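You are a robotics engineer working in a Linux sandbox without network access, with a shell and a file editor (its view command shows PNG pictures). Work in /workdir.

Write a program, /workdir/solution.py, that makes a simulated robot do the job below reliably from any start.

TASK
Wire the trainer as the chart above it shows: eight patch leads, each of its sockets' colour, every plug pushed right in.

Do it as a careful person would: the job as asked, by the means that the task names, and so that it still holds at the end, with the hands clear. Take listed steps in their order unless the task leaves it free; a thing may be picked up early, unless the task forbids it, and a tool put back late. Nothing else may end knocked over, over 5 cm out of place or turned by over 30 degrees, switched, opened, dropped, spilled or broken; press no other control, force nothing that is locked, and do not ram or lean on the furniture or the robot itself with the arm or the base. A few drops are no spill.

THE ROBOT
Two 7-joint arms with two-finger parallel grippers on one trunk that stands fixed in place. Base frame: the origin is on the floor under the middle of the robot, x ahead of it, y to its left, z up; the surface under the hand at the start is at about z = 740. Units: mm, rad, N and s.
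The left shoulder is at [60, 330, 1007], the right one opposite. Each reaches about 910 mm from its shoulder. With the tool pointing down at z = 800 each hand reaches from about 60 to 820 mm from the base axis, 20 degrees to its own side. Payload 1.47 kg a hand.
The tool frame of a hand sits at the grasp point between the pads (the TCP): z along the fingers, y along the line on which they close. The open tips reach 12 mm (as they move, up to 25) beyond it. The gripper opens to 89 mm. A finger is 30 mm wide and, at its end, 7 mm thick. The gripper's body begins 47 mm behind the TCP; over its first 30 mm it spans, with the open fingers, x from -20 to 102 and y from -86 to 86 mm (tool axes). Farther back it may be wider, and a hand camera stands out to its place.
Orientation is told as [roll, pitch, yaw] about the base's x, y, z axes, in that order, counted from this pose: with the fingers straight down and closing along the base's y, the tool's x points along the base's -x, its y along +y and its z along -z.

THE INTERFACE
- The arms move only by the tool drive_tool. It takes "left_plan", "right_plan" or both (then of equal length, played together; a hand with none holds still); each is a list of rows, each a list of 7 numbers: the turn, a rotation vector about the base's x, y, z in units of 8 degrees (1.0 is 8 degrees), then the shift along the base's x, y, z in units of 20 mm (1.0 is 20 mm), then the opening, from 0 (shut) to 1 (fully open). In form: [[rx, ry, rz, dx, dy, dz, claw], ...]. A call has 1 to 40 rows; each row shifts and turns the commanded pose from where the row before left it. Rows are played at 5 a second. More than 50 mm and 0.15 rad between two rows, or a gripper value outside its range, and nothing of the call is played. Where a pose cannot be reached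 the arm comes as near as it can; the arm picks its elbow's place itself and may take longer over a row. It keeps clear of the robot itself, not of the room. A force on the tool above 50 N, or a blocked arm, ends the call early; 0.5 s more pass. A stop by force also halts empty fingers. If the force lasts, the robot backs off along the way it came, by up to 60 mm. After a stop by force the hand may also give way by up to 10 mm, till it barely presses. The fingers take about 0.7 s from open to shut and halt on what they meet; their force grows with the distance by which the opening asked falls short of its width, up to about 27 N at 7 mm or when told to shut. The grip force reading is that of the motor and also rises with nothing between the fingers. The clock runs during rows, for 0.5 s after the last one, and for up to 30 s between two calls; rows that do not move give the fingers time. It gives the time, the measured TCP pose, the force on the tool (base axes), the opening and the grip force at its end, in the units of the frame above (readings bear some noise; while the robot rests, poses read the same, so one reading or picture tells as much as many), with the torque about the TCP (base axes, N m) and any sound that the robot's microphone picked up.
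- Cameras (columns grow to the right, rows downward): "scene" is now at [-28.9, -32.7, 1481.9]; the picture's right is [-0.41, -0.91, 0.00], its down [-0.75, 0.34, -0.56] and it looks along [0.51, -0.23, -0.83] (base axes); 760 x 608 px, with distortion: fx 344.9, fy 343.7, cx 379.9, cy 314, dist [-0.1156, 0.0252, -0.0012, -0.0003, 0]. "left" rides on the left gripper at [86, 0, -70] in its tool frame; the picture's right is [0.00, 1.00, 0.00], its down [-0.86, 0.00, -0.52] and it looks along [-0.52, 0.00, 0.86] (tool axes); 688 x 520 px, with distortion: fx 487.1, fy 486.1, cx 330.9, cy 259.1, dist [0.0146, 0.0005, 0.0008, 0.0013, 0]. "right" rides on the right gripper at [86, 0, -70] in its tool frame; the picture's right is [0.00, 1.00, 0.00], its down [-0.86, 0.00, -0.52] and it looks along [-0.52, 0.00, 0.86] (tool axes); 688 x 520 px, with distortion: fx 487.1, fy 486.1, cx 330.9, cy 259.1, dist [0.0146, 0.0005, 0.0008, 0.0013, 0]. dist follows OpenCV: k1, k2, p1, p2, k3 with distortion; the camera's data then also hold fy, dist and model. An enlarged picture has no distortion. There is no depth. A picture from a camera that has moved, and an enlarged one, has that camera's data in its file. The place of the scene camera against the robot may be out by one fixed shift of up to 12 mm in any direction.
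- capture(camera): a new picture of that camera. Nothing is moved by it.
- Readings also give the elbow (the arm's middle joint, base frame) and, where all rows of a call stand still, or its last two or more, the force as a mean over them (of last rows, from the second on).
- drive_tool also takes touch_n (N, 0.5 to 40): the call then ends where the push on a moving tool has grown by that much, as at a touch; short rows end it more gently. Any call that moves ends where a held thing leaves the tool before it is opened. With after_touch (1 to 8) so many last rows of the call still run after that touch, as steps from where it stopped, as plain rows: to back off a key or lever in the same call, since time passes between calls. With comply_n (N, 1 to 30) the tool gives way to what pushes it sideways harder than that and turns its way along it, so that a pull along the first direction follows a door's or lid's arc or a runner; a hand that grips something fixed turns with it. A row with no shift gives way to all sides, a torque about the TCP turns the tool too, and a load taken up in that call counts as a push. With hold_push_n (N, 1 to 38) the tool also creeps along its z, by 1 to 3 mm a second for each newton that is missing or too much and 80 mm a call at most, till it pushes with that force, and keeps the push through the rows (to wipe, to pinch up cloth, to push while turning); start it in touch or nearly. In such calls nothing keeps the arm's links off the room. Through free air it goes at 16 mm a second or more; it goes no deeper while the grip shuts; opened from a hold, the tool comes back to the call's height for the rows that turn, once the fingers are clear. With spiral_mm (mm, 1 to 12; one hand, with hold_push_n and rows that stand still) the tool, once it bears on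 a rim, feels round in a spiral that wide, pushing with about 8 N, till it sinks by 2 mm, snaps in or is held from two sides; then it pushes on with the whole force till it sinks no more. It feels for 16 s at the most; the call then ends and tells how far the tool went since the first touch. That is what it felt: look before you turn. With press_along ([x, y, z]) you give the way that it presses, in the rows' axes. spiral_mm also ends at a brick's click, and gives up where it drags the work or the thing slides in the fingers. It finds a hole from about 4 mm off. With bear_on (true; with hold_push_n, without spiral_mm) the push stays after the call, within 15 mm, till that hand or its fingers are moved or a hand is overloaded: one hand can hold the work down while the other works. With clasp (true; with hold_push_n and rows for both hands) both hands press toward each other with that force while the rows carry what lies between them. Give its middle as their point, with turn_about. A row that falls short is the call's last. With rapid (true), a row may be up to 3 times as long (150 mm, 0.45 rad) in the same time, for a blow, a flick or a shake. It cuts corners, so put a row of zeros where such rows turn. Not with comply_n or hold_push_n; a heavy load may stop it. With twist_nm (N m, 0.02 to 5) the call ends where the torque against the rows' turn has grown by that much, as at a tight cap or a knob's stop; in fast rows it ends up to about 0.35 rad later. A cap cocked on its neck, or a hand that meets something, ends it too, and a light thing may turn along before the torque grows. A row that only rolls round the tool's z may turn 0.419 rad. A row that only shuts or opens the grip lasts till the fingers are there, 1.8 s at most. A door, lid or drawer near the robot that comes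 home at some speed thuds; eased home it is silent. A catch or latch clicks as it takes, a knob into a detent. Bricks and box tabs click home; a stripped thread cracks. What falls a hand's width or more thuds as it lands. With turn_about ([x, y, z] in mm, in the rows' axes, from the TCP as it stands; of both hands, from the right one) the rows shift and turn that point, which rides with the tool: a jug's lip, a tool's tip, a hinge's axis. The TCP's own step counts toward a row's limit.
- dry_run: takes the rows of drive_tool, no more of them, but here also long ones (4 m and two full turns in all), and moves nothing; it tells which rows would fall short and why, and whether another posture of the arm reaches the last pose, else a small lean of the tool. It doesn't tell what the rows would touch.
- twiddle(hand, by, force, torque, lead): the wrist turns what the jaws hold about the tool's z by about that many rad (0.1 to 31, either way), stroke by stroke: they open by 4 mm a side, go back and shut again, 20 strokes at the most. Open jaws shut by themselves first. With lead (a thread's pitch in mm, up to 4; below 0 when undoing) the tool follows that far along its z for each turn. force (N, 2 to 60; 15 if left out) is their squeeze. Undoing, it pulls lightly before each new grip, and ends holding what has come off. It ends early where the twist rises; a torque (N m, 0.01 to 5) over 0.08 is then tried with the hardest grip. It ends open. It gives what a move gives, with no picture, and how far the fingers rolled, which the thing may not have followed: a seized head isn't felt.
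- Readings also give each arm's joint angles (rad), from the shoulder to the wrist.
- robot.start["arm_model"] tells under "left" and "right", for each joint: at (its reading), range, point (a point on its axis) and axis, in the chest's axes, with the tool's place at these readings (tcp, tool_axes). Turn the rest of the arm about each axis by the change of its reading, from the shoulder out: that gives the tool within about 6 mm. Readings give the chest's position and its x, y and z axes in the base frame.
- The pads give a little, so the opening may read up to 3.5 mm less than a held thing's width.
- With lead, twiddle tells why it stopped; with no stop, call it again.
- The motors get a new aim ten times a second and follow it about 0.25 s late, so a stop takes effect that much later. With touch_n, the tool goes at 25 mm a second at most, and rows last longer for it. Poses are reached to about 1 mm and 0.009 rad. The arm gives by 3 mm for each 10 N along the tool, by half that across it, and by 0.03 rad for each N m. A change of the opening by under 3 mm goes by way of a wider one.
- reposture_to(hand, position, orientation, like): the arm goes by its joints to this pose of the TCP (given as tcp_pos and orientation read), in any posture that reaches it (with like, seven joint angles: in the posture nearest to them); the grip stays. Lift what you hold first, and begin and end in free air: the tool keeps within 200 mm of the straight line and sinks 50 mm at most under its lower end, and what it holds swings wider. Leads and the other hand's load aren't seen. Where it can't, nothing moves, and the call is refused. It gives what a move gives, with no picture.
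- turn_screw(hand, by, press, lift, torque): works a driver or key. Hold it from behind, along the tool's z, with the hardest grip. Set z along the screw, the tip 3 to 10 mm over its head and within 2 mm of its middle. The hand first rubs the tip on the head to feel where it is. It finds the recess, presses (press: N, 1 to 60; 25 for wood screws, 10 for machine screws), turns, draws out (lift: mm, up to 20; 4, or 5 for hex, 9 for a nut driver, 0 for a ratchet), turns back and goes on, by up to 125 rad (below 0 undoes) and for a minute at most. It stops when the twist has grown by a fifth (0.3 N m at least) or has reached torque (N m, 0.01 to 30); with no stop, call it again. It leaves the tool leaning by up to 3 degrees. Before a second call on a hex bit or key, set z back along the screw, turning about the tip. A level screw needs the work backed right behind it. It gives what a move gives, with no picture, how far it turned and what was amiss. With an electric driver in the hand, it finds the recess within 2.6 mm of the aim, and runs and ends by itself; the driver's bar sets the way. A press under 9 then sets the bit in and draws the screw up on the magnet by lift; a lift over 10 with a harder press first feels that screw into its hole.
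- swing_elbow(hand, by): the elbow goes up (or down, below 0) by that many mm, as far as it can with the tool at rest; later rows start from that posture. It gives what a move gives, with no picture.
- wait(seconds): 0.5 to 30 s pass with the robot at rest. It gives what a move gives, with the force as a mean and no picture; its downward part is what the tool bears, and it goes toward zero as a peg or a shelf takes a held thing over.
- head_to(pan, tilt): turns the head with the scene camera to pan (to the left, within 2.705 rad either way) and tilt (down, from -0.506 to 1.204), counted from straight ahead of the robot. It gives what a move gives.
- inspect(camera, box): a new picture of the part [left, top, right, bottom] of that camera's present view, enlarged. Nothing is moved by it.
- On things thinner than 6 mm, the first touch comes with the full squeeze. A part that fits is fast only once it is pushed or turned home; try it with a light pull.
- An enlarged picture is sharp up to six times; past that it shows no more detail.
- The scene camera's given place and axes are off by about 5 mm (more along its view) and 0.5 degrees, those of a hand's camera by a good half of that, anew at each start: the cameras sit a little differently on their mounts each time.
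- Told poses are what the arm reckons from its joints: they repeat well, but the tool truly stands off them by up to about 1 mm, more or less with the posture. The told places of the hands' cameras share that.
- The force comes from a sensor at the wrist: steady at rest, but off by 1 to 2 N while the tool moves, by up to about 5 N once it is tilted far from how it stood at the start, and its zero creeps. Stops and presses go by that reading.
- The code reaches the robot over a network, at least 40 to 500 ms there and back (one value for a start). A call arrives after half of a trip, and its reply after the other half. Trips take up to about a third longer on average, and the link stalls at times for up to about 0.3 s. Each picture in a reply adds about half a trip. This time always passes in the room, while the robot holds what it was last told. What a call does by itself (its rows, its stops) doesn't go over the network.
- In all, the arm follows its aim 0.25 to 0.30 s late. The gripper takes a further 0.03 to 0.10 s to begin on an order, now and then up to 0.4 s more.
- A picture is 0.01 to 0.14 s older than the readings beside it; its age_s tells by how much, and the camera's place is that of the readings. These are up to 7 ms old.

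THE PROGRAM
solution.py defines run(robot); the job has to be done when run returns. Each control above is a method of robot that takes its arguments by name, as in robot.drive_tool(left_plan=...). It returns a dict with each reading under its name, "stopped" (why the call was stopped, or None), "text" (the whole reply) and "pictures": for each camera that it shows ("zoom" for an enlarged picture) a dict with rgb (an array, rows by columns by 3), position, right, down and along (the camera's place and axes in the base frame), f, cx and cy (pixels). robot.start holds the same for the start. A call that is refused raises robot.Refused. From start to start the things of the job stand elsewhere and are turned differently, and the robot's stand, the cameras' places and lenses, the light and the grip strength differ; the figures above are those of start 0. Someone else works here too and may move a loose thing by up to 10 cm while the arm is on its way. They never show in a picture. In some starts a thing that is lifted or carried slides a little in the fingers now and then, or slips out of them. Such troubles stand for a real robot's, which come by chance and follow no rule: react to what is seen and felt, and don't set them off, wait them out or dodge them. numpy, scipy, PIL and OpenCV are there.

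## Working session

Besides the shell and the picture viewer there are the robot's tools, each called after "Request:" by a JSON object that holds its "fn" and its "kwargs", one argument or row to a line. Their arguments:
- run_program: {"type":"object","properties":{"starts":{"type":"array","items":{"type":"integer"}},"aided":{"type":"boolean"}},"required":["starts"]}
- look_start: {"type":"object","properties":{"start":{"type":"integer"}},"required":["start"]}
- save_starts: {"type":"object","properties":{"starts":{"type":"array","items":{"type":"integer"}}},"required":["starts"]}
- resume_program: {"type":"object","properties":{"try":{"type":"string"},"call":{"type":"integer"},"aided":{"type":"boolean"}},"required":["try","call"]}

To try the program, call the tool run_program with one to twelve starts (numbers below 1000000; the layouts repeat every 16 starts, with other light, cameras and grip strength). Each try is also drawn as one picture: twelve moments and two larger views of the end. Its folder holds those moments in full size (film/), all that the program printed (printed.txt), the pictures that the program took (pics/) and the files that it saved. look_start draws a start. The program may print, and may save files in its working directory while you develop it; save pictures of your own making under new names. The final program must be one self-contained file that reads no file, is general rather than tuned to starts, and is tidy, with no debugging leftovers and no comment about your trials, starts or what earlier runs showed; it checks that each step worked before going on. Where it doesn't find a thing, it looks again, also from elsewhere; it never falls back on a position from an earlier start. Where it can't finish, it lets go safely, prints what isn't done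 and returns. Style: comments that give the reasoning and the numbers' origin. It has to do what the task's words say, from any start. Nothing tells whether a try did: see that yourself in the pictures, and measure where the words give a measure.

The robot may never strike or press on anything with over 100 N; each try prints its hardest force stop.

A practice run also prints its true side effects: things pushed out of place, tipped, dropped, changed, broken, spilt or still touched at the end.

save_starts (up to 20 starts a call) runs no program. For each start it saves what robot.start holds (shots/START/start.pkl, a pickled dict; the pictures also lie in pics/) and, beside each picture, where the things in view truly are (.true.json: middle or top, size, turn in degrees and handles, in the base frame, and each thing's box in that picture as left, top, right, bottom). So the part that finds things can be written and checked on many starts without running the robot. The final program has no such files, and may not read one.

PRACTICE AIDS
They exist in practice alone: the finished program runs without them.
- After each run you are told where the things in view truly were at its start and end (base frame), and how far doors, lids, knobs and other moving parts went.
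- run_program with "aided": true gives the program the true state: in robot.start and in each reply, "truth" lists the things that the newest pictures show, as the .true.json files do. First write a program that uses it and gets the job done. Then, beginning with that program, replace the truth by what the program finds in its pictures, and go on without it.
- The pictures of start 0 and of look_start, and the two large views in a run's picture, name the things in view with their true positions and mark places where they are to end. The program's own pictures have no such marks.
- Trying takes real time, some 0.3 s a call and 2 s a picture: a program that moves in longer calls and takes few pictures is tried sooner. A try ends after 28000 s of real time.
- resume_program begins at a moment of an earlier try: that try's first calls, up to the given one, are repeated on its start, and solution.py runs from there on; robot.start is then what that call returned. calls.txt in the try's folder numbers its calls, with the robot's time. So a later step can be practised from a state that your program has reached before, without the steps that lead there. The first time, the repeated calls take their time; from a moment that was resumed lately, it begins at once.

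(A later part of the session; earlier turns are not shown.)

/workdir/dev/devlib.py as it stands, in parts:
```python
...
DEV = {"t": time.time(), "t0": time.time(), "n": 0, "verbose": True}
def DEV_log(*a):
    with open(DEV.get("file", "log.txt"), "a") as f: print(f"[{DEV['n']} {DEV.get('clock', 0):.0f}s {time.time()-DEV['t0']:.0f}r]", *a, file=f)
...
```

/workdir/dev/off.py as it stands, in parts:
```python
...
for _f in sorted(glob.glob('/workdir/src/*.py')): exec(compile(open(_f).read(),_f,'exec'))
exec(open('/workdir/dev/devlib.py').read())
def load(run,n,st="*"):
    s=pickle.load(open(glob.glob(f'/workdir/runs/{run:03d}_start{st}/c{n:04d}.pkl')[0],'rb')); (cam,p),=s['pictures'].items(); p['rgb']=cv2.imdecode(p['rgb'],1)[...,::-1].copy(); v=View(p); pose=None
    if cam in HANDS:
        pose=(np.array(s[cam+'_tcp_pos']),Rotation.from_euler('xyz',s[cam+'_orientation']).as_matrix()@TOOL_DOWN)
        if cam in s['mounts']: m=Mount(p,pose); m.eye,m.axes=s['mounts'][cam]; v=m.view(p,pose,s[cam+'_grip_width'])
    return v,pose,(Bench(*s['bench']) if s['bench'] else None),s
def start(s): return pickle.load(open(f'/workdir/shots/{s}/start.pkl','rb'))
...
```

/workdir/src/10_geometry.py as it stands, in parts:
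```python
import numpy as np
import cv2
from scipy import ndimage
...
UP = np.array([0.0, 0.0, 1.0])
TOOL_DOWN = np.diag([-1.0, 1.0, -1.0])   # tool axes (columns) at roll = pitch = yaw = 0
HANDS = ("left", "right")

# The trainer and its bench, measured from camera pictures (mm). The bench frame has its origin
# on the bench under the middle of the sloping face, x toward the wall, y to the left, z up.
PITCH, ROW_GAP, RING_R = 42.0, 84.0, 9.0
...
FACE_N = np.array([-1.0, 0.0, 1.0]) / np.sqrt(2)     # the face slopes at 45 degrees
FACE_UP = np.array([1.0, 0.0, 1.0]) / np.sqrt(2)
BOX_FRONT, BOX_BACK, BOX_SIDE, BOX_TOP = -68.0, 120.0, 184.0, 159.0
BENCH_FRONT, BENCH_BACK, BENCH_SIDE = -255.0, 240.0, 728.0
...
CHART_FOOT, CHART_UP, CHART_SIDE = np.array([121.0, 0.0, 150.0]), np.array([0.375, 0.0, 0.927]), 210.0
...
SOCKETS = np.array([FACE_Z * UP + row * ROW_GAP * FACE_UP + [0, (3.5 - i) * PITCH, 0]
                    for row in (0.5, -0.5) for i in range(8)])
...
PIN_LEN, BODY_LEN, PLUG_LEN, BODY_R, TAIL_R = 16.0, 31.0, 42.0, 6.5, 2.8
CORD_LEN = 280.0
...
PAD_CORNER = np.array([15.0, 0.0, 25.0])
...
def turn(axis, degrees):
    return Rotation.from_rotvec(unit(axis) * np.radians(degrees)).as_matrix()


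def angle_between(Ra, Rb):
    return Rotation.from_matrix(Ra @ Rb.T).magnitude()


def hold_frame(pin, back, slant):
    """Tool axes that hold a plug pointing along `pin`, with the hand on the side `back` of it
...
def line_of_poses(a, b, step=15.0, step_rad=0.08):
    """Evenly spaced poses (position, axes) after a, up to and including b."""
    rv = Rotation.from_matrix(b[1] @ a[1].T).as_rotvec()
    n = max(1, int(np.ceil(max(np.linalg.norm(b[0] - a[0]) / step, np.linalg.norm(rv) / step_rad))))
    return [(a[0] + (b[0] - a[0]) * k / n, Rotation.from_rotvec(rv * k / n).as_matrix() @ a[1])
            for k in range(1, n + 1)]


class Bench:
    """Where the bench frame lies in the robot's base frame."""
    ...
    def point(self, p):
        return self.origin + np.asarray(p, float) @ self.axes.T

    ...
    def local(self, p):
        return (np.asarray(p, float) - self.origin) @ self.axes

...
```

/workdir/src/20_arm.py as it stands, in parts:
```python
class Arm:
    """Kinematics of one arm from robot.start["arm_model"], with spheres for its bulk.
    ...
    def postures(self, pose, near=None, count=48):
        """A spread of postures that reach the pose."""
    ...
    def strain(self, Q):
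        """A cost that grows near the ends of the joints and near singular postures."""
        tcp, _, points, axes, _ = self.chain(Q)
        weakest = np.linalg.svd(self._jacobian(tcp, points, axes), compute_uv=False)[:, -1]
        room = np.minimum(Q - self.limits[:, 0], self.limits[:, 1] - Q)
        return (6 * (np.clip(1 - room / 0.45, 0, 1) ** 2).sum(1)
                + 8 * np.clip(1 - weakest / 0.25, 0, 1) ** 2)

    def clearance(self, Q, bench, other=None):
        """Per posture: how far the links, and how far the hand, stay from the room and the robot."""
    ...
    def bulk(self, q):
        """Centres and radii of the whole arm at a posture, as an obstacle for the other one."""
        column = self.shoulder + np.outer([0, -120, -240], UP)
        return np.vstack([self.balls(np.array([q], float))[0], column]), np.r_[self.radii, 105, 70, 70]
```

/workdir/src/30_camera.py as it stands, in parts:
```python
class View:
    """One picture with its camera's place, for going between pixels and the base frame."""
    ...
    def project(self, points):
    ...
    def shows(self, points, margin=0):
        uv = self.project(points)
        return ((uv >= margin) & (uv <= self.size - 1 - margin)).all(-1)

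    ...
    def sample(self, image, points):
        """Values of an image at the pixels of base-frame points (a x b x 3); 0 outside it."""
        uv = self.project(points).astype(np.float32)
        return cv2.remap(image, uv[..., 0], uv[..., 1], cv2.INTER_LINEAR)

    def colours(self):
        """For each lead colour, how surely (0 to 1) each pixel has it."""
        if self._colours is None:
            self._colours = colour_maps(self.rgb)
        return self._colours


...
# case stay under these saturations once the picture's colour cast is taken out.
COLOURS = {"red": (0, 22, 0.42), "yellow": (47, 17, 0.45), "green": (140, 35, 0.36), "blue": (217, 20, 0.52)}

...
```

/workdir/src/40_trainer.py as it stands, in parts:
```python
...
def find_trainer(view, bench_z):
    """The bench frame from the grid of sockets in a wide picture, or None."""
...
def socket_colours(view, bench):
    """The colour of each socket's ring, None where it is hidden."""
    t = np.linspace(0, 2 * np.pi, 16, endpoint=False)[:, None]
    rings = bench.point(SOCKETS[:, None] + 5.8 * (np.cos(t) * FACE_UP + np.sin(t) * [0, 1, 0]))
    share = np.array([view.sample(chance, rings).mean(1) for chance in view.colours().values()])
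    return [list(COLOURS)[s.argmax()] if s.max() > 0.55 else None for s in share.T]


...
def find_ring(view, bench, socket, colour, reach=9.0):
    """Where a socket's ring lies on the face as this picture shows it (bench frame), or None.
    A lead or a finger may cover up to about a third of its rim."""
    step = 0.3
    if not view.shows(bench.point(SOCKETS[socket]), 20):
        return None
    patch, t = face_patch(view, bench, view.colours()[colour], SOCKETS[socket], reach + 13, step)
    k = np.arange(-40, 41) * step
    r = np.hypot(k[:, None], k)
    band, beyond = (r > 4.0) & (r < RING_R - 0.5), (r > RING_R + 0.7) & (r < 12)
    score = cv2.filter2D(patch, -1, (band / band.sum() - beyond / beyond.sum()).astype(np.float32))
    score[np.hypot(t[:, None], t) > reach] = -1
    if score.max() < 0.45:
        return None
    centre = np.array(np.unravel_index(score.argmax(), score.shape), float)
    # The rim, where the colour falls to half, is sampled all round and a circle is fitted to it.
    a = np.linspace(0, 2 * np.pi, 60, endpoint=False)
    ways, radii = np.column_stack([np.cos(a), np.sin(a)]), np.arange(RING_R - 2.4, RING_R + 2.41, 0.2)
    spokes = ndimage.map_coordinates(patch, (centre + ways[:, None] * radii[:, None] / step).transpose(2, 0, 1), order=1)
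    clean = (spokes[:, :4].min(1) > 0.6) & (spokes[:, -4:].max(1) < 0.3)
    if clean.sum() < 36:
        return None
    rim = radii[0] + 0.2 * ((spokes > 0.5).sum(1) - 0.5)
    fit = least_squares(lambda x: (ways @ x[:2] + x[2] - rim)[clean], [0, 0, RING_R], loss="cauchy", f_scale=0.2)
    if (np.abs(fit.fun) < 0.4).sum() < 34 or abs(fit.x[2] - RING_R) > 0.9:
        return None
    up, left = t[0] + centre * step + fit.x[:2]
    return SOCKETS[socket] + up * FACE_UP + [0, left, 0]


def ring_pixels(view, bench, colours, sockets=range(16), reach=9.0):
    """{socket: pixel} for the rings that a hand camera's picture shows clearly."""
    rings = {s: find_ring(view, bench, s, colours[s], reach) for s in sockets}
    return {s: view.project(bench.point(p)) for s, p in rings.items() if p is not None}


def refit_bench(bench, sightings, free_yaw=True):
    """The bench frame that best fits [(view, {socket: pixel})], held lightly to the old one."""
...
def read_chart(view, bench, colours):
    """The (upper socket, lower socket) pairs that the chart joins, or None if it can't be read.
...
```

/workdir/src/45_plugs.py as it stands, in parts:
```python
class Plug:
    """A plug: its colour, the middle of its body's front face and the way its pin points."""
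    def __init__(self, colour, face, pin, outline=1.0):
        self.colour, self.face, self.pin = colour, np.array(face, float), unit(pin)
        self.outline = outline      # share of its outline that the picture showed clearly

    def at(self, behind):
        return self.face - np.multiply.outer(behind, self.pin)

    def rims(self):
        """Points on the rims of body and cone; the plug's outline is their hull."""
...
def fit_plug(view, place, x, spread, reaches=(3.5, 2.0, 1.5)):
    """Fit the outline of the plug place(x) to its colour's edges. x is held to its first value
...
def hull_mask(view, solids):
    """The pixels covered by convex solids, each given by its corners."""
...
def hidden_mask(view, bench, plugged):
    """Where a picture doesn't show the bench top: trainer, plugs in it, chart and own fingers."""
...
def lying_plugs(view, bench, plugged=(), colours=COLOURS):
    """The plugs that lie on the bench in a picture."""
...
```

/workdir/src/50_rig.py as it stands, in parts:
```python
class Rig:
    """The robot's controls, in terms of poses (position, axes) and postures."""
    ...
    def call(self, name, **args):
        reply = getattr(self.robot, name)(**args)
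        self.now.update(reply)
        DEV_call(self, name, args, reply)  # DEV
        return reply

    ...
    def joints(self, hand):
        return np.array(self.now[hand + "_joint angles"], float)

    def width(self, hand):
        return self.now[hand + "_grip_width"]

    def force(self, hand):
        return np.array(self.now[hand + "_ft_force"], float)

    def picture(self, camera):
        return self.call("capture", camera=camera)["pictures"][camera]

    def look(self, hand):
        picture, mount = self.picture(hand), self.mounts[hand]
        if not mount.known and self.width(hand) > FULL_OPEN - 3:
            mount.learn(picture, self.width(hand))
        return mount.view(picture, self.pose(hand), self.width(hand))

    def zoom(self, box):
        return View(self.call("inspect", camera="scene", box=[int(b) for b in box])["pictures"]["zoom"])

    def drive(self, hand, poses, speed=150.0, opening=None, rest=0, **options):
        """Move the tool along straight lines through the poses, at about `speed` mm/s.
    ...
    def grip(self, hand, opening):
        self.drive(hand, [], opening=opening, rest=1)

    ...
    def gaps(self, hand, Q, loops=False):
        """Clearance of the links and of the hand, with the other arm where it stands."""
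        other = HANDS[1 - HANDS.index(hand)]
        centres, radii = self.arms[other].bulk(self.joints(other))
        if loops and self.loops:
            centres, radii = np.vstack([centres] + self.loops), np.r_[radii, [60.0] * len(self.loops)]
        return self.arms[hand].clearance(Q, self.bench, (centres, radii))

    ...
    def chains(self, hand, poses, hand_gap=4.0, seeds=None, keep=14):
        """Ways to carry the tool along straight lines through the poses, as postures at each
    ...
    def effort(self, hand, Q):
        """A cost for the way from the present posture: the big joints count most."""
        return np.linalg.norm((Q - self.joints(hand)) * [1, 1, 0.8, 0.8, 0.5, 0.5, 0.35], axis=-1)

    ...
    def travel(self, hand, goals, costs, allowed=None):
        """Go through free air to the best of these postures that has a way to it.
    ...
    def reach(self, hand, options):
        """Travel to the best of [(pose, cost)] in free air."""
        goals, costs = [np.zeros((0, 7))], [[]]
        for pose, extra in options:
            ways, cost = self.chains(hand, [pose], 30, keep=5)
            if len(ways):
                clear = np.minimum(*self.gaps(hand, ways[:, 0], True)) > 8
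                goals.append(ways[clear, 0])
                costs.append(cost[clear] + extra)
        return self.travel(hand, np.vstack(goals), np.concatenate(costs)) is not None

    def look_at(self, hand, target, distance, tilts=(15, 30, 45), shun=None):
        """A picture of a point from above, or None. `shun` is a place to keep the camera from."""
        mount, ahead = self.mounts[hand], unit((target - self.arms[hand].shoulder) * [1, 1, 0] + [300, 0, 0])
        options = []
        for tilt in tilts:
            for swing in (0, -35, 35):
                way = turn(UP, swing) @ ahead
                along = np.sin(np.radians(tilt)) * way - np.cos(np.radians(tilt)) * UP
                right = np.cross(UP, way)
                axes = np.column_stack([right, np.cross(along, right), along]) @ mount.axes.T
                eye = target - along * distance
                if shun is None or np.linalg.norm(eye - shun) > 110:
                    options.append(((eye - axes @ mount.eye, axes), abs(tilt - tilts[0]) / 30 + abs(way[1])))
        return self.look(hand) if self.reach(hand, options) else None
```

View /workdir/tmp/a.png

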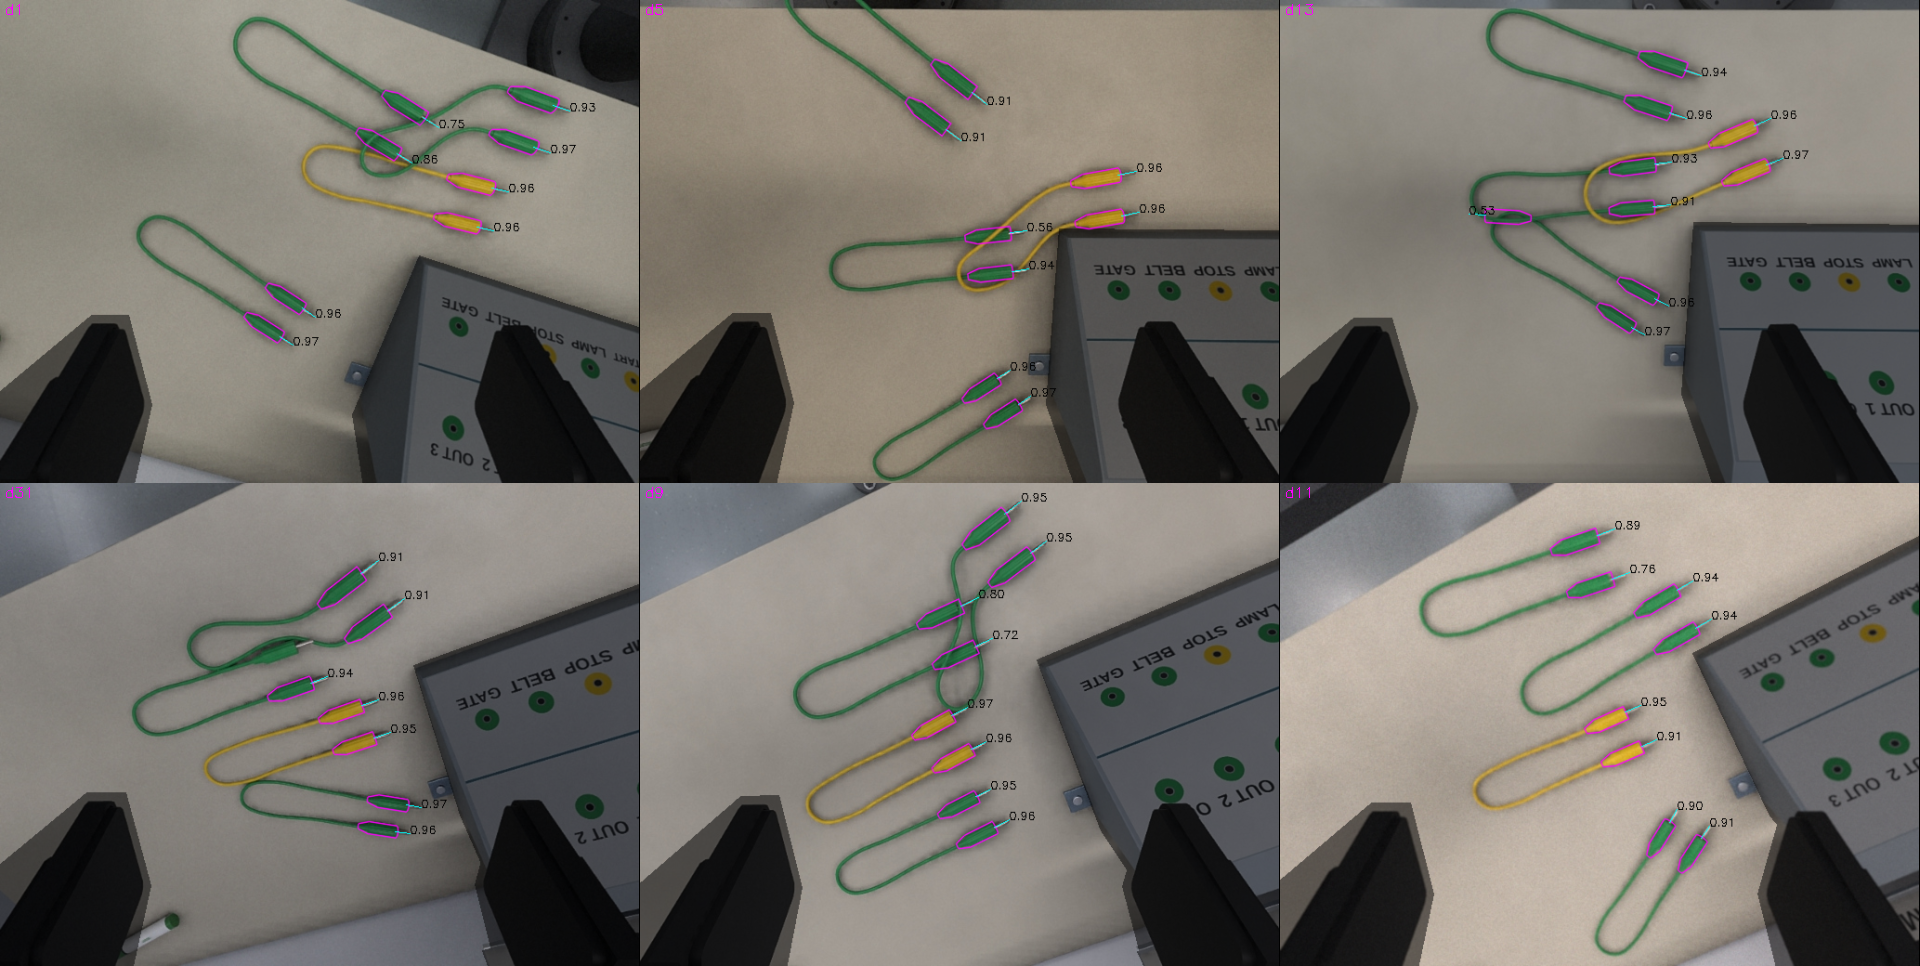

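```bash
cd /workdir && cat > tmp/v4.py <<'EOF'
exec(open('/workdir/dev/off.py').read())
A=pickle.load(open('/workdir/tmp/plugs.pkl','rb')); B=pickle.load(open('/workdir/tmp/benches.pkl','rb'))
def cost(a,b,pose,gap=4):
    Q=a.postures(pose,None,64)
    if not len(Q): return 'unr'
    l,h=a.clearance(Q,b); c=a.strain(Q)+np.clip(40-l,0,None)/15; ok=(l>8)&(h>gap)
    return '%.1f'%c[ok].min() if ok.any() else 'col(%d,%d)'%(l.max(),h.max())
for st in range(16):
    s=start(st); b=Bench(B[st][0]*[1,1,0]+[0,0,740],0); arms={h:Arm(s,h) for h in HANDS}
    print('== ',st,b.origin.round())
    for h,side in zip(HANDS,A[st]):
        o=[]
        for c,f,p in side:
            R=hold_frame(p,UP,60); C=f-32*p; C[2]=740; r=cost(arms[h],b,(C-R@PAD_CORNER,R))
            if not r[0].isdigit() or float(r)>4: o.append('%s(%d,%d)%s'%(c[0],*b.local(f)[:2],r))
        print('   ',h,' '.join(o))
    for h,sg,socks in (('left',1,(11,8,4,2,1)),('right',-1,(12,15,3,5,6))):
        o=[]
        for k in socks:
            r=[]
            for az in ((75,90) if k>7 else (-30,-15,0,15,30,45)):
                R=hold_frame(-FACE_N,np.cos(np.radians(az))*FACE_UP+np.sin(np.radians(az))*np.array([0,sg,0]),60)
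                x=cost(arms[h],b,(b.point(SOCKETS[k])-R@[-14,0,36.4],R)); r.append(str(min(9,int(float(x)))) if x[0].isdigit() else x[0])
            o.append('%d:%s'%(k,''.join(r)))
        print('   ',h,' '.join(o))
EOF
python3 tmp/v4.py
```

```text
==  0 [ 506. -240.  740.]
    left b(144,182)unr b(114,204)col(-30,-6)
    right 
    left 11:00 8:00 4:uuuu10 2:uuu100 1:uuu000
    right 12:00 15:00 3:000000 5:000000 6:000000
==  1 [505.   9. 740.]
    left b(100,240)col(-24,7) b(70,263)col(6,10)
    right 
    left 11:00 8:00 4:100000 2:000000 1:000000
    right 12:00 15:00 3:500000 5:000000 6:000000
==  2 [456. 409. 740.]
    left 
    right y(-83,-129)col(84,-1) g(86,-237)col(-7,10) g(116,-215)unr
    left 11:00 8:00 4:000000 2:000000 1:000000
    right 12:00 15:00 3:uuuuuu 5:uuuuu0 6:uuuu00
==  3 [654. 159. 740.]
    left b(78,269)unr
    right g(60,-224)unr g(92,-204)unr
    left 11:00 8:00 4:uuu100 2:242000 1:011000
    right 12:00 15:00 3:uuuuu7 5:uuuuu0 6:uuuu30
==  4 [555. 111. 740.]
    left r(-90,129)col(72,-2)
    right 
    left 11:00 8:00 4:000000 2:000000 1:000000
    right 12:00 15:00 3:uuu200 5:uu2000 6:u50000
==  5 [503.  59. 740.]
    left b(163,225)col(-2,-15)
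    right g(107,-256)col(-22,3)
    left 11:00 8:00 4:000000 2:000000 1:000000
    right 12:00 15:00 3:uu0000 5:000000 6:000000
==  6 [505. -42. 740.]
    left 
    right 
    left 11:00 8:00 4:u30000 2:000000 1:000000
    right 12:00 15:00 3:000000 5:000000 6:000000
==  7 [505. 160. 740.]
    left b(151,226)col(-11,-14)
    right g(165,-244)col(-61,-46) g(131,-260)col(-26,-12)
    left 11:00 8:00 4:000000 2:000000 1:000000
    right 12:00 15:00 3:uuu100 5:uu0000 6:u20000
==  8 [606. 109. 740.]
    left y(-76,150)col(117,2)
    right 
    left 11:00 8:00 4:u40000 2:000000 1:000000
    right 12:00 15:00 3:uuuu10 5:uuu300 6:uuu000
==  9 [605. -39. 740.]
    left r(-87,107)col(75,0)
    right g(66,-285)4.2 g(96,-263)unr
    left 11:00 8:00 4:uuu500 2:uu5000 1:uu1000
    right 12:00 15:00 3:uu8000 5:720000 6:100000
==  10 [603. 260. 740.]
    left b(64,271)unr b(32,292)unr
    right g(103,-240)unr g(74,-264)unr
    left 11:00 8:00 4:000000 2:000000 1:000000
    right 12:00 15:00 3:uuuuuu 5:uuuuu0 6:uuuu30
==  11 [655. 110. 740.]
    left b(139,278)unr
    right 
    left 11:00 8:00 4:uuu300 2:uu5000 1:472000
    right 12:00 15:00 3:uuuuu0 5:uuuu30 6:uuuu10
==  12 [656.   9. 740.]
    left b(154,201)col(49,-6)
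    right y(-76,-166)col(115,1)
    left 11:00 8:00 4:uuuu10 2:uuu500 1:uuu200
    right 12:00 15:00 3:uuuu20 5:uuuu00 6:uuu300
==  13 [555. 309. 740.]
    left 
    right g(140,-260)col(-17,-12) g(175,-247)unr
    left 11:00 8:00 4:000000 2:000000 1:000000
    right 12:00 15:00 3:uuuuuu 5:uuuuu0 6:uuuu10
==  14 [454. -91. 740.]
    left 
    right 
    left 11:00 8:00 4:u20000 2:000000 1:000000
    right 12:00 15:00 3:000000 5:000000 6:000000
==  15 [655. 159. 740.]
    left b(151,249)unr b(118,267)unr
    right 
    left 11:00 8:00 4:uuu100 2:352000 1:121000
    right 12:00 15:00 3:uuuuuu 5:uuuuu0 6:uuuu40
```

```bash
cd /workdir && cat > tmp/v5.py <<'EOF'
exec(open('/workdir/dev/off.py').read())
ims=[]
for st in range(16):
    run=8 if st<8 else 9; o=1 if st in (10,12,15) else 0
    v,_,b,_=load(run,8+o,st); b2=find_trainer(v,740)
    print(st,b2 and b2.origin, b2 and socket_colours(v,b2)==cols, read_chart(v,b2 or b,cols))
    left, up = np.arange(230, -230, -1.0), np.arange(330, 0, -1.0)
    board = (b2 or b).point(CHART_FOOT + up[:, None, None] * CHART_UP + left[None, :, None] * [0, 1, 0])
    ims.append(v.sample(v.rgb,board)[...,::-1])
cv2.imwrite('/workdir/tmp/a.png',np.vstack([np.hstack(ims[i:i+4]) for i in range(0,16,4)]))
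EOF
python3 tmp/v5.py
```

```text
0 [ 503.91 -241.61  745.44] True [(0, 9), (1, 8), (2, 11), (3, 13), (4, 10), (5, 14), (6, 15), (7, 12)]
1 [510.38   7.65 741.03] True [(0, 9), (1, 8), (2, 11), (3, 13), (4, 10), (5, 14), (6, 15), (7, 12)]
2 [446.42 410.16 737.75] True None
3 [664.74 166.46 740.67] True [(0, 9), (1, 8), (2, 11), (3, 13), (4, 10), (5, 14), (6, 15), (7, 12)]
4 [558.77 118.53 738.71] True [(0, 9), (1, 8), (2, 11), (3, 13), (4, 10), (5, 14), (6, 15), (7, 12)]
5 [495.85  46.76 749.17] True [(0, 9), (1, 8), (2, 11), (3, 13), (4, 10), (5, 14), (6, 15), (7, 12)]
6 [499.3  -37.84 751.5 ] True None
7 [502.72 167.74 750.69] True [(0, 9), (1, 8), (2, 11), (3, 13), (4, 10), (5, 14), (6, 15), (7, 12)]
8 [605.85 123.12 743.05] True [(0, 9), (1, 8), (2, 11), (3, 13), (4, 10), (5, 14), (6, 15), (7, 12)]
9 [597.74 -45.68 751.44] True [(0, 9), (1, 8), (2, 11), (3, 13), (4, 10), (5, 14), (6, 15), (7, 12)]
10 [599.18 256.82 745.79] True [(0, 9), (1, 8), (2, 11), (3, 13), (4, 10), (5, 14), (6, 15), (7, 12)]
11 [653.28 106.76 740.84] True [(0, 9), (1, 8), (2, 11), (3, 13), (4, 10), (5, 14), (6, 15), (7, 12)]
12 [652.01   8.44 743.17] True [(0, 9), (1, 8), (2, 11), (3, 13), (4, 10), (5, 14), (6, 15), (7, 12)]
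13 [559.44 301.16 733.59] True [(0, 9), (1, 8), (2, 11), (3, 13), (4, 10), (5, 14), (6, 15), (7, 12)]
14 [451.54 -93.31 750.82] True [(0, 9), (1, 8), (2, 11), (3, 13), (4, 10), (5, 14), (6, 15), (7, 12)]
15 [656.17 157.04 744.58] True [(0, 9), (1, 8), (2, 11), (3, 13), (4, 10), (5, 14), (6, 15), (7, 12)]
```

View /workdir/tmp/a.png

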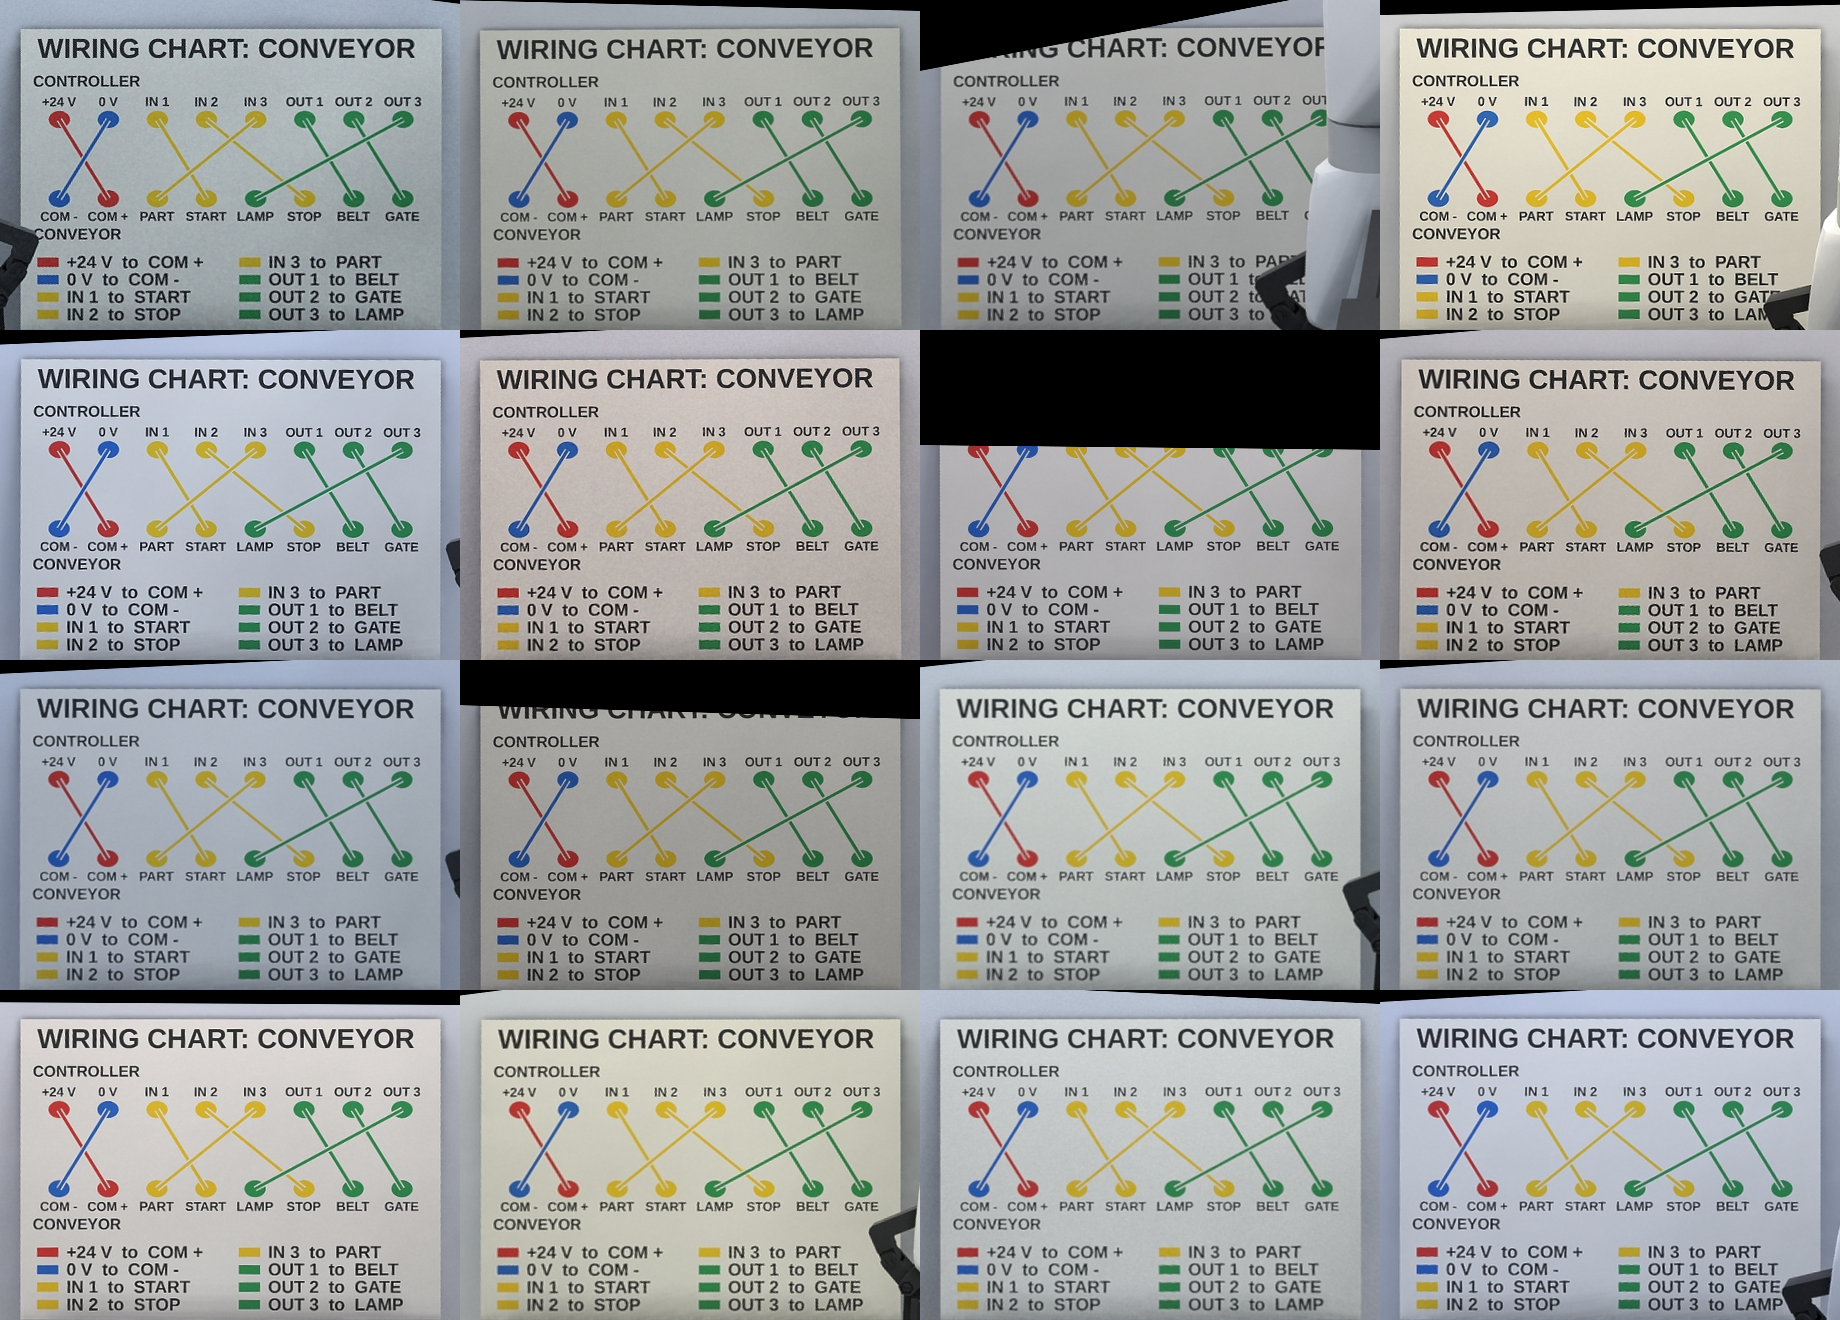

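```bash
cd /workdir && cat > tmp/v6.py <<'EOF'
exec(open('/workdir/dev/off.py').read())
B=pickle.load(open('/workdir/tmp/benches.pkl','rb'))
ims=[]
for run,n,st in ((9,10,9),(8,14,5),(9,14,8)):
    v,_,b,_=load(run,n,st); b2=Bench(*B[st])
    print(st,b.origin,list(ring_pixels(v,b,cols,reach=18)),list(ring_pixels(v,b2,cols,reach=18)), find_trainer(v,740) and find_trainer(v,740).origin)
    im=v.rgb[...,::-1].copy()
    for uv in v.project(b.point(SOCKETS)): cv2.circle(im,tuple(uv.astype(int)),2,(255,0,255),-1)
    c=v.colours(); m=(np.dstack([c['blue'],c['green']+c['yellow'],c['red']+c['yellow']]).clip(0,1)*255).astype(np.uint8)
    ims.append(np.vstack([im,m]))
cv2.imwrite('/workdir/tmp/a.png',np.hstack(ims))
EOF
python3 tmp/v6.py
```

```text
9 [598.43 -45.22 751.8 ] [] [0, 1, 2, 3, 5, 6, 8, 9, 10, 11, 12, 13, 14] [605.76 -40.33 739.5 ]
5 [496.46  47.36 749.49] [9, 10] [1, 3, 4, 5, 6, 7, 9, 10, 11, 12, 13, 14, 15] [503.98  61.08 740.05]
8 [606.35 124.01 743.9 ] [1, 3, 4, 5, 6, 7, 8, 9, 10, 12, 14, 15] [1, 3, 4, 5, 6, 7, 8, 9, 10, 11, 12, 14, 15] [608.47 107.77 741.29]
```

View /workdir/tmp/a.png

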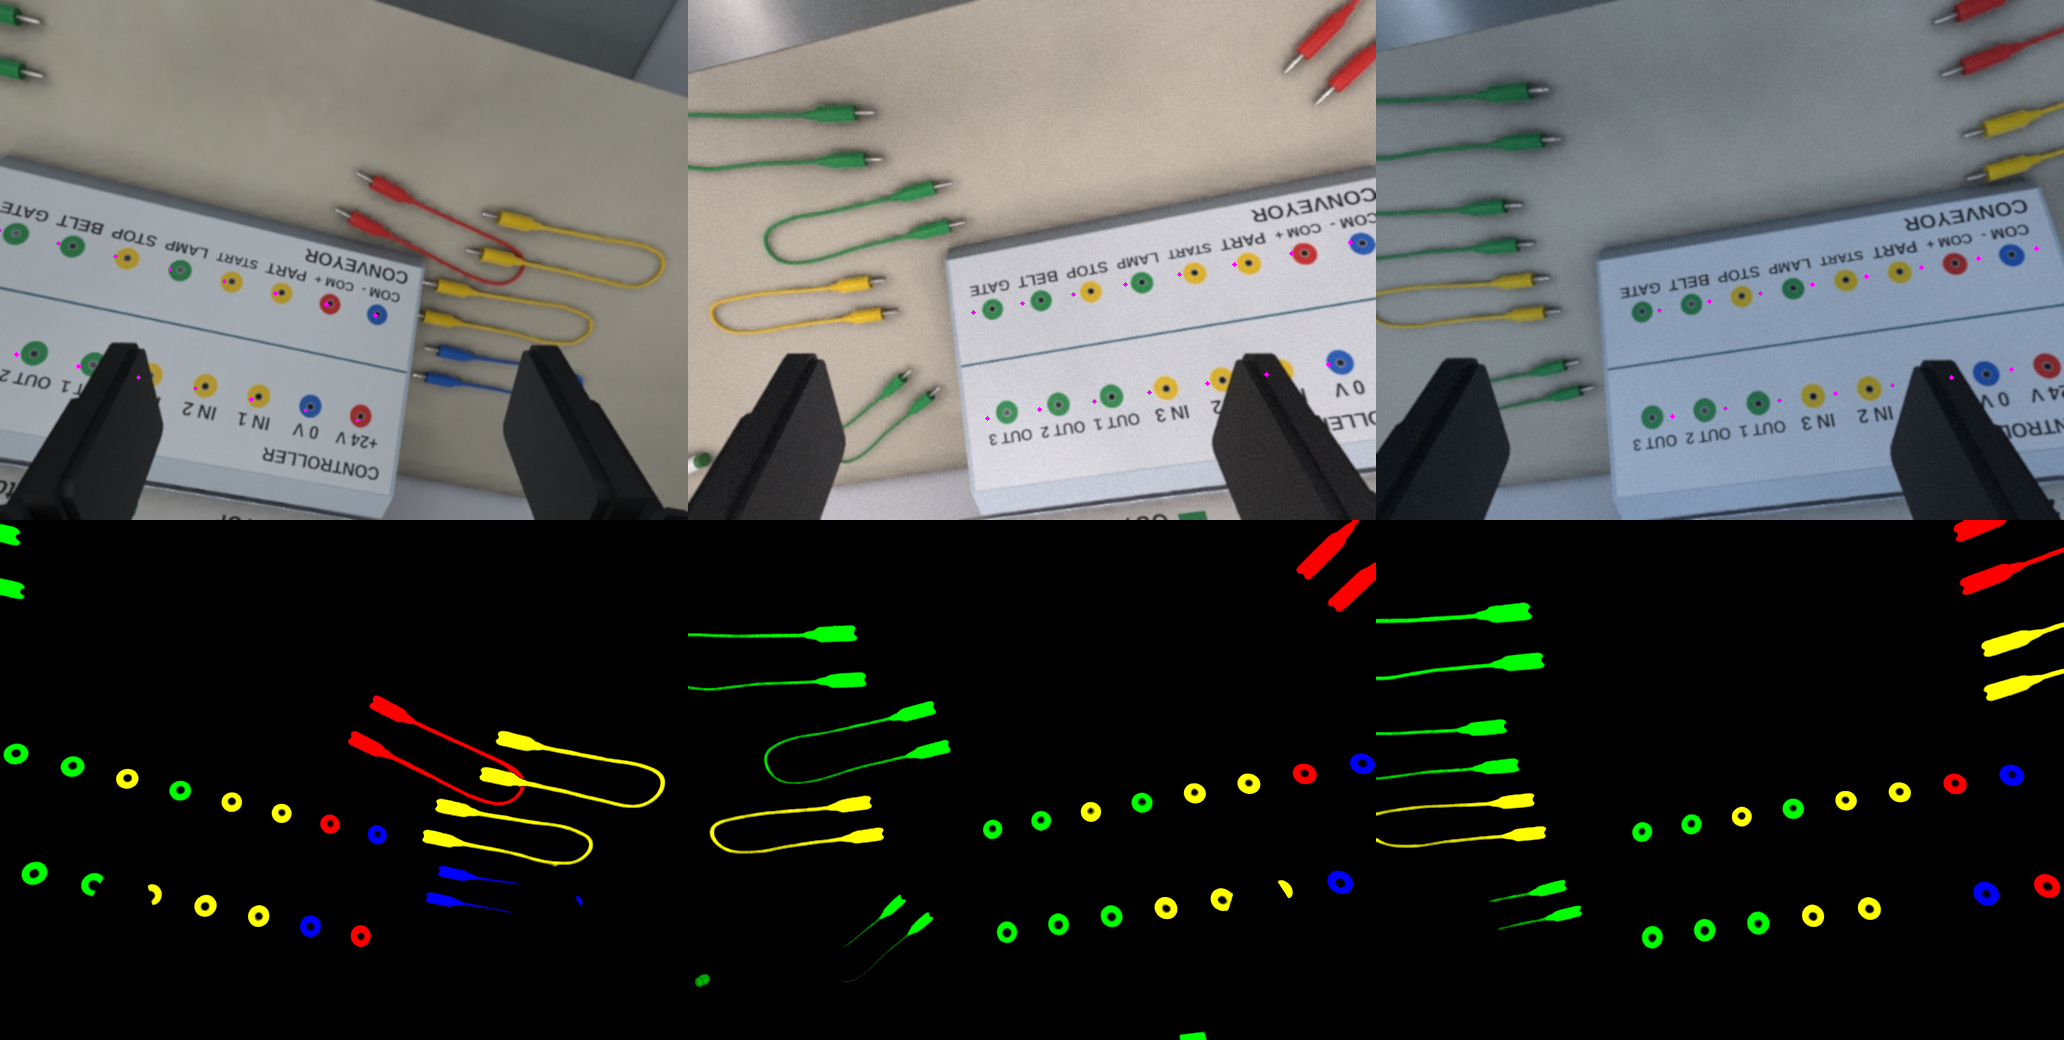

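```bash
cd /workdir && cat > src/55_plans.py <<'EOF'
# The fingers meet a plug at 60 degrees: steeper, the gripper would touch the trainer's face when
# the plug is in; flatter, the camera would touch the bench when it is picked up.
SLANT = 60.0
GRIP_BEHIND = 19.0      # the fingertip's middle behind the plug's face: 6 mm spare at the socket
OPEN, RELEASE = 26.0, 17.0      # openings that fit between a lead's plugs, and between sockets
HANG = 287.0            # from a held plug's tail down to the other pin's tip, with the cord hanging


def grasp_pose(plug, bench, slant=SLANT, twist=0.0):
    """The tool's pose round a lying plug, with the lowest corner of its pads on the bench."""
    axes = turn(UP, twist) @ hold_frame(plug.pin * [1, 1, 0], UP, slant)
    tip = plug.at(GRIP_BEHIND)
    tip[2] = bench.origin[2] + PAD_CORNER[0] * abs(axes[2, 0])
    return tip - PAD_CORNER[2] * axes[:, 2], axes


def hover_pose(grasp):
    """From here the camera sees the plug ahead of the fingertips."""
    return grasp[0] + 16 * UP - 80 * grasp[1][:, 2], grasp[1]


def shifted(pose, shift):
    return pose[0] + shift, pose[1]


def as_held(plug, pose):
    """A plug in the axes of the tool."""
    return Plug(plug.colour, (plug.face - pose[0]) @ pose[1], plug.pin @ pose[1])


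def usual_hold(colour):
    plug = Plug(colour, BODY_R * UP, [1, 0, 0])
    return as_held(plug, grasp_pose(plug, Bench(np.zeros(3), 0)))


def slant_of(held):
    return np.degrees(np.arctan2(-held.pin[0], held.pin[2]))


def pin_pose(held, tip, pin, back):
    """The tool's pose that puts the held plug's pin tip at a point, pointing along `pin`."""
    axes = hold_frame(pin, back, slant_of(held))
    return tip - axes @ held.at(-PIN_LEN), axes


class WayIn:
    """How a hand comes to a socket: it leans over the face toward `back`, which is
    `azimuth` degrees from up the slope toward the left."""

    def __init__(self, bench, hand, socket, azimuth):
        self.hand, self.socket, self.azimuth = hand, socket, azimuth
        self.hole, self.out = bench.point(SOCKETS[socket]), bench.way(FACE_N)
        self.back = bench.way(turn(FACE_N, -azimuth) @ FACE_UP)
        self.aside = np.cross(self.out, self.back)

    def pose(self, held, out, back=0.0, aside=0.0):
        """The tool's pose with the pin's tip so many mm from the socket's mouth."""
        return pin_pose(held, self.hole + out * self.out + back * self.back + aside * self.aside,
                        -self.out, self.back)

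    def standoff(self, held):
        """Here the camera sees the socket past the plug, and bare face behind the plug."""
        return self.pose(held, 25, 42, 0 if self.socket < 8 else -14 * np.sign(self.azimuth))

    def way_out(self, pose):
        """Back along the fingers to where the plug can be seen, then clear of the cords."""
        seen = shifted(pose, -55 * pose[1][:, 2])
        return [seen, shifted(seen, 35 * self.back + 35 * self.out + 45 * UP)]

    def room(self, bench, plugged):
        """How far the opening fingers stay from the plugs in other sockets."""
        if not plugged:
            return np.inf
        heights = np.arange(0, PLUG_LEN + 1, 3.0)
        position, axes = self.pose(usual_hold(None), -PIN_LEN)
        x, y, z = ((bench.point(SOCKETS[list(plugged), None] + heights[:, None] * FACE_N) - position) @ axes).T
        # Half the gripper's width along the tool, from pictures: pad, finger, its joint, knuckles.
        half = RELEASE / 2 + np.interp(z, [-47, -30, -20, -16, 7, 9], [42, 20, 20, 13.5, 13.5, 7])
        gaps = np.array([np.abs(x) - np.where(z > -47, 15, 20), np.abs(y) - half, z - PAD_CORNER[2]])
        radius = np.interp(heights, [BODY_LEN, PLUG_LEN], [BODY_R, TAIL_R])[:, None]
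        return (np.linalg.norm(np.maximum(gaps, 0), axis=0) - radius).min()


class Litter:
    """What the newest pictures showed lying on the bench: a map for each colour, and the plugs."""

    CELL = 2.0

    def __init__(self):
        self.corner = np.array([BENCH_FRONT - 30, -660.0])
        x, y = np.meshgrid(np.arange(self.corner[0], BENCH_BACK, self.CELL),
                           np.arange(self.corner[1], -self.corner[1], self.CELL), indexing="ij")
        self.cells = np.stack([x, y, np.full_like(x, 3.0)], -1)
        self.maps = {colour: np.zeros(x.shape, bool) for colour in COLOURS}
        self.plugs = []

    def note(self, view, bench, plugged):
        """Take in a picture. Returns the plugs that it shows."""
        free = 1 - hidden_mask(view, bench, plugged)
        free[[0, -1]] = free[:, [0, -1]] = 0
        plane = bench.point(self.cells)
        seen = (view.sample(free, plane) > 0) & (np.linalg.norm(plane - view.eye, axis=2) < 700)
        for colour, chance in view.colours().items():
            self.maps[colour][seen] = view.sample(chance, plane)[seen] > 0.25
        found = lying_plugs(view, bench, plugged)
        for plug in found:
            plug.crowding = crowding(view, bench, plug)
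        self.plugs = found + [p for p in self.plugs
                              if not seen[self.index(bench, p.at(np.array([-5, 20, 45])))].all()
                              and all(np.linalg.norm(p.at(15) - q.at(15)) > 12 for q in found)]
        return found

    def index(self, bench, points):
        k = np.rint((bench.local(points)[..., :2] - self.corner) / self.CELL).astype(int)
        return tuple(np.moveaxis(np.clip(k, 0, np.array(self.cells.shape[:2]) - 1), -1, 0))

    def joined(self, bench, plug):
        """The cells, and the other plugs, that its colour runs on to from a plug."""
        # Grown by a cell or two, a cord is still in one piece where another one crosses it.
        parts = ndimage.label(ndimage.binary_dilation(self.maps[plug.colour], iterations=2))[0]
        mine = np.isin(parts, parts[self.index(bench, plug.at(np.arange(5, 40, 5)))]) & (parts > 0)
        return mine, [p for p in self.plugs if p.colour == plug.colour and mine[self.index(bench, p.at(15))]
                      and np.linalg.norm(p.at(15) - plug.at(15)) > 12]

    def remove_lead(self, bench, plug):
        cells, others = self.joined(bench, plug)
        if len(others) < 2:
            self.maps[plug.colour] &= ~cells
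        gone = sorted(others, key=lambda p: np.linalg.norm(p.face - plug.face))[:1]
        self.plugs = [p for p in self.plugs if p not in gone and np.linalg.norm(p.at(15) - plug.at(15)) > 12]

    def room(self, colours=COLOURS):
        """For each cell, the distance to the nearest lead."""
        return cv2.distanceTransform(1 - np.any([self.maps[c] for c in colours], axis=0).astype(np.uint8),
                                     cv2.DIST_L2, 3).clip(0, 500) * self.CELL


def crowding(view, bench, plug):
    """About how many square mm of other leads lie on a plug or where the fingers come down."""
    own = cv2.dilate(hull_mask(view, [plug.rims()]), np.ones((3, 3), np.uint8),
                     iterations=int(np.ceil(1.5 * view.K[0, 0] / np.linalg.norm(plug.face - view.eye))))
    other = np.max([chance * (1 - own) if colour == plug.colour else chance
                    for colour, chance in view.colours().items()], axis=0)
    behind, aside = np.arange(6.0, 39), np.arange(-21.0, 22)
    points = plug.at(behind)[:, None] + aside[:, None] * np.cross(UP, plug.pin) - 3 * UP
    # Ahead of their lowest corners the fingers slope up over a cord that lies flat.
    return float(view.sample(other, points).sum(1) @ np.where(behind > 24, 1.0, 0.4))


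EOF
cat > src/60_job.py <<'EOF'
class Setback(Exception):
    """A step didn't work. The job then gets clear, looks again and goes on from what it finds."""


class Job:
    def __init__(self, robot):
        self.rig = Rig(robot)
        self.litter = Litter()
        self.colours = self.pairs = None
        self.plugged = set()        # sockets that have their plug
        self.busy = set(HANDS)      # hands that aren't parked
        self.laid = {}              # lower socket: where its lead's free plug is expected
        self.aims = {}              # (hand, row): where that hand saw the sockets, against the bench frame

    @property
    def bench(self):
        return self.rig.bench

    # ---- finding the trainer and reading the chart ----

    def wide_views(self):
        """Pictures in which to seek the trainer, from more and more places."""
        rig = self.rig
        view = View(rig.robot.start["pictures"]["scene"])
        middle = [*view.size * 0.25, *view.size * 0.75]
        yield view
        yield rig.zoom(middle)
        for hand in HANDS:
            yield rig.look(hand)
        for hand in HANDS:
            # The hands start high over the bench, and may be what hides it.
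            rig.drive(hand, [shifted(rig.pose(hand), [-30, 130 * SIDE[hand], 20])])
            yield rig.look(hand)
        yield rig.zoom(middle)
        for tilt in (0.9, 0.6):
            for pan in (0.0, 0.45, -0.45, 0.9, -0.9):
                rig.call("head_to", pan=pan, tilt=tilt)
                yield rig.zoom(middle)

    def find_bench(self):
        """Find the trainer roughly, then to a millimetre with a hand's camera."""
        rig = self.rig
        rough = next((b for b in (find_trainer(v, BENCH_Z) for v in self.wide_views()) if b), None)
        if rough is None:
            raise Setback("the trainer isn't in sight")
        rig.bench = Bench([*rough.origin[:2], BENCH_Z], rough.yaw)
        first = HANDS[int(rough.origin[1] < 0)]
        for hand, distance, aside in ((first, 420, 30), (OTHER[first], 420, 30), (first, 470, 70), (OTHER[first], 470, 70)):
            self.begin(hand)
            view = rig.look_at(hand, self.bench.point([-60, aside * SIDE[hand], 50]), distance, (30, 15, 45), 40)
            bench = view and find_trainer(view, BENCH_Z)
            if bench:
                self.colours = [old or new for old, new in zip(self.colours or [None] * 16, socket_colours(view, bench))]
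                rig.bench = refit_bench(bench, [(view, ring_pixels(view, bench, self.colours))])
                self.litter.note(view, self.bench, ())
                DEV_log("bench", self.bench.origin, np.degrees(self.bench.yaw), self.colours)  # DEV
                return
        raise Setback("no hand's camera could make out the sockets")

    def scene_view(self, corners):
        """An enlarged picture of these bench-frame points, with the head turned to them."""
        rig, corners = self.rig, self.bench.point(corners)
        way = corners.mean(0) - View(rig.robot.start["pictures"]["scene"]).eye
        rig.call("head_to", pan=float(np.arctan2(way[1], way[0])),
                 tilt=float(min(1.2, np.arctan2(-way[2], np.hypot(*way[:2])))))
        view = View(rig.picture("scene"))
        uv = view.project(corners)
        return rig.zoom([*np.maximum(uv.min(0) - 8, 0), *np.minimum(uv.max(0) + 8, view.size)])

    def learn_chart(self):
        rig = self.rig
        for hand in HANDS:
            self.park(hand)
        corners = [(x, y, z) for x, z in ((BOX_FRONT, 20), (BENCH_BACK, 440)) for y in (-CHART_SIDE, CHART_SIDE)]
        for hand in (None,) + HANDS:
            if hand is None:
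                view = self.scene_view(corners)
                # The scene camera's place is too uncertain to go by the bench frame of the hands.
                bench = find_trainer(view, BENCH_Z) or self.bench
            else:
                self.begin(hand)
                view = rig.look_at(hand, self.bench.point(CHART_FOOT + 90 * CHART_UP), 500, (60, 50, 70))
                bench = self.bench
            if view:
                self.colours = [old or new for old, new in zip(self.colours, socket_colours(view, bench))]
                self.pairs = read_chart(view, bench, self.colours)
                if self.pairs:
                    return
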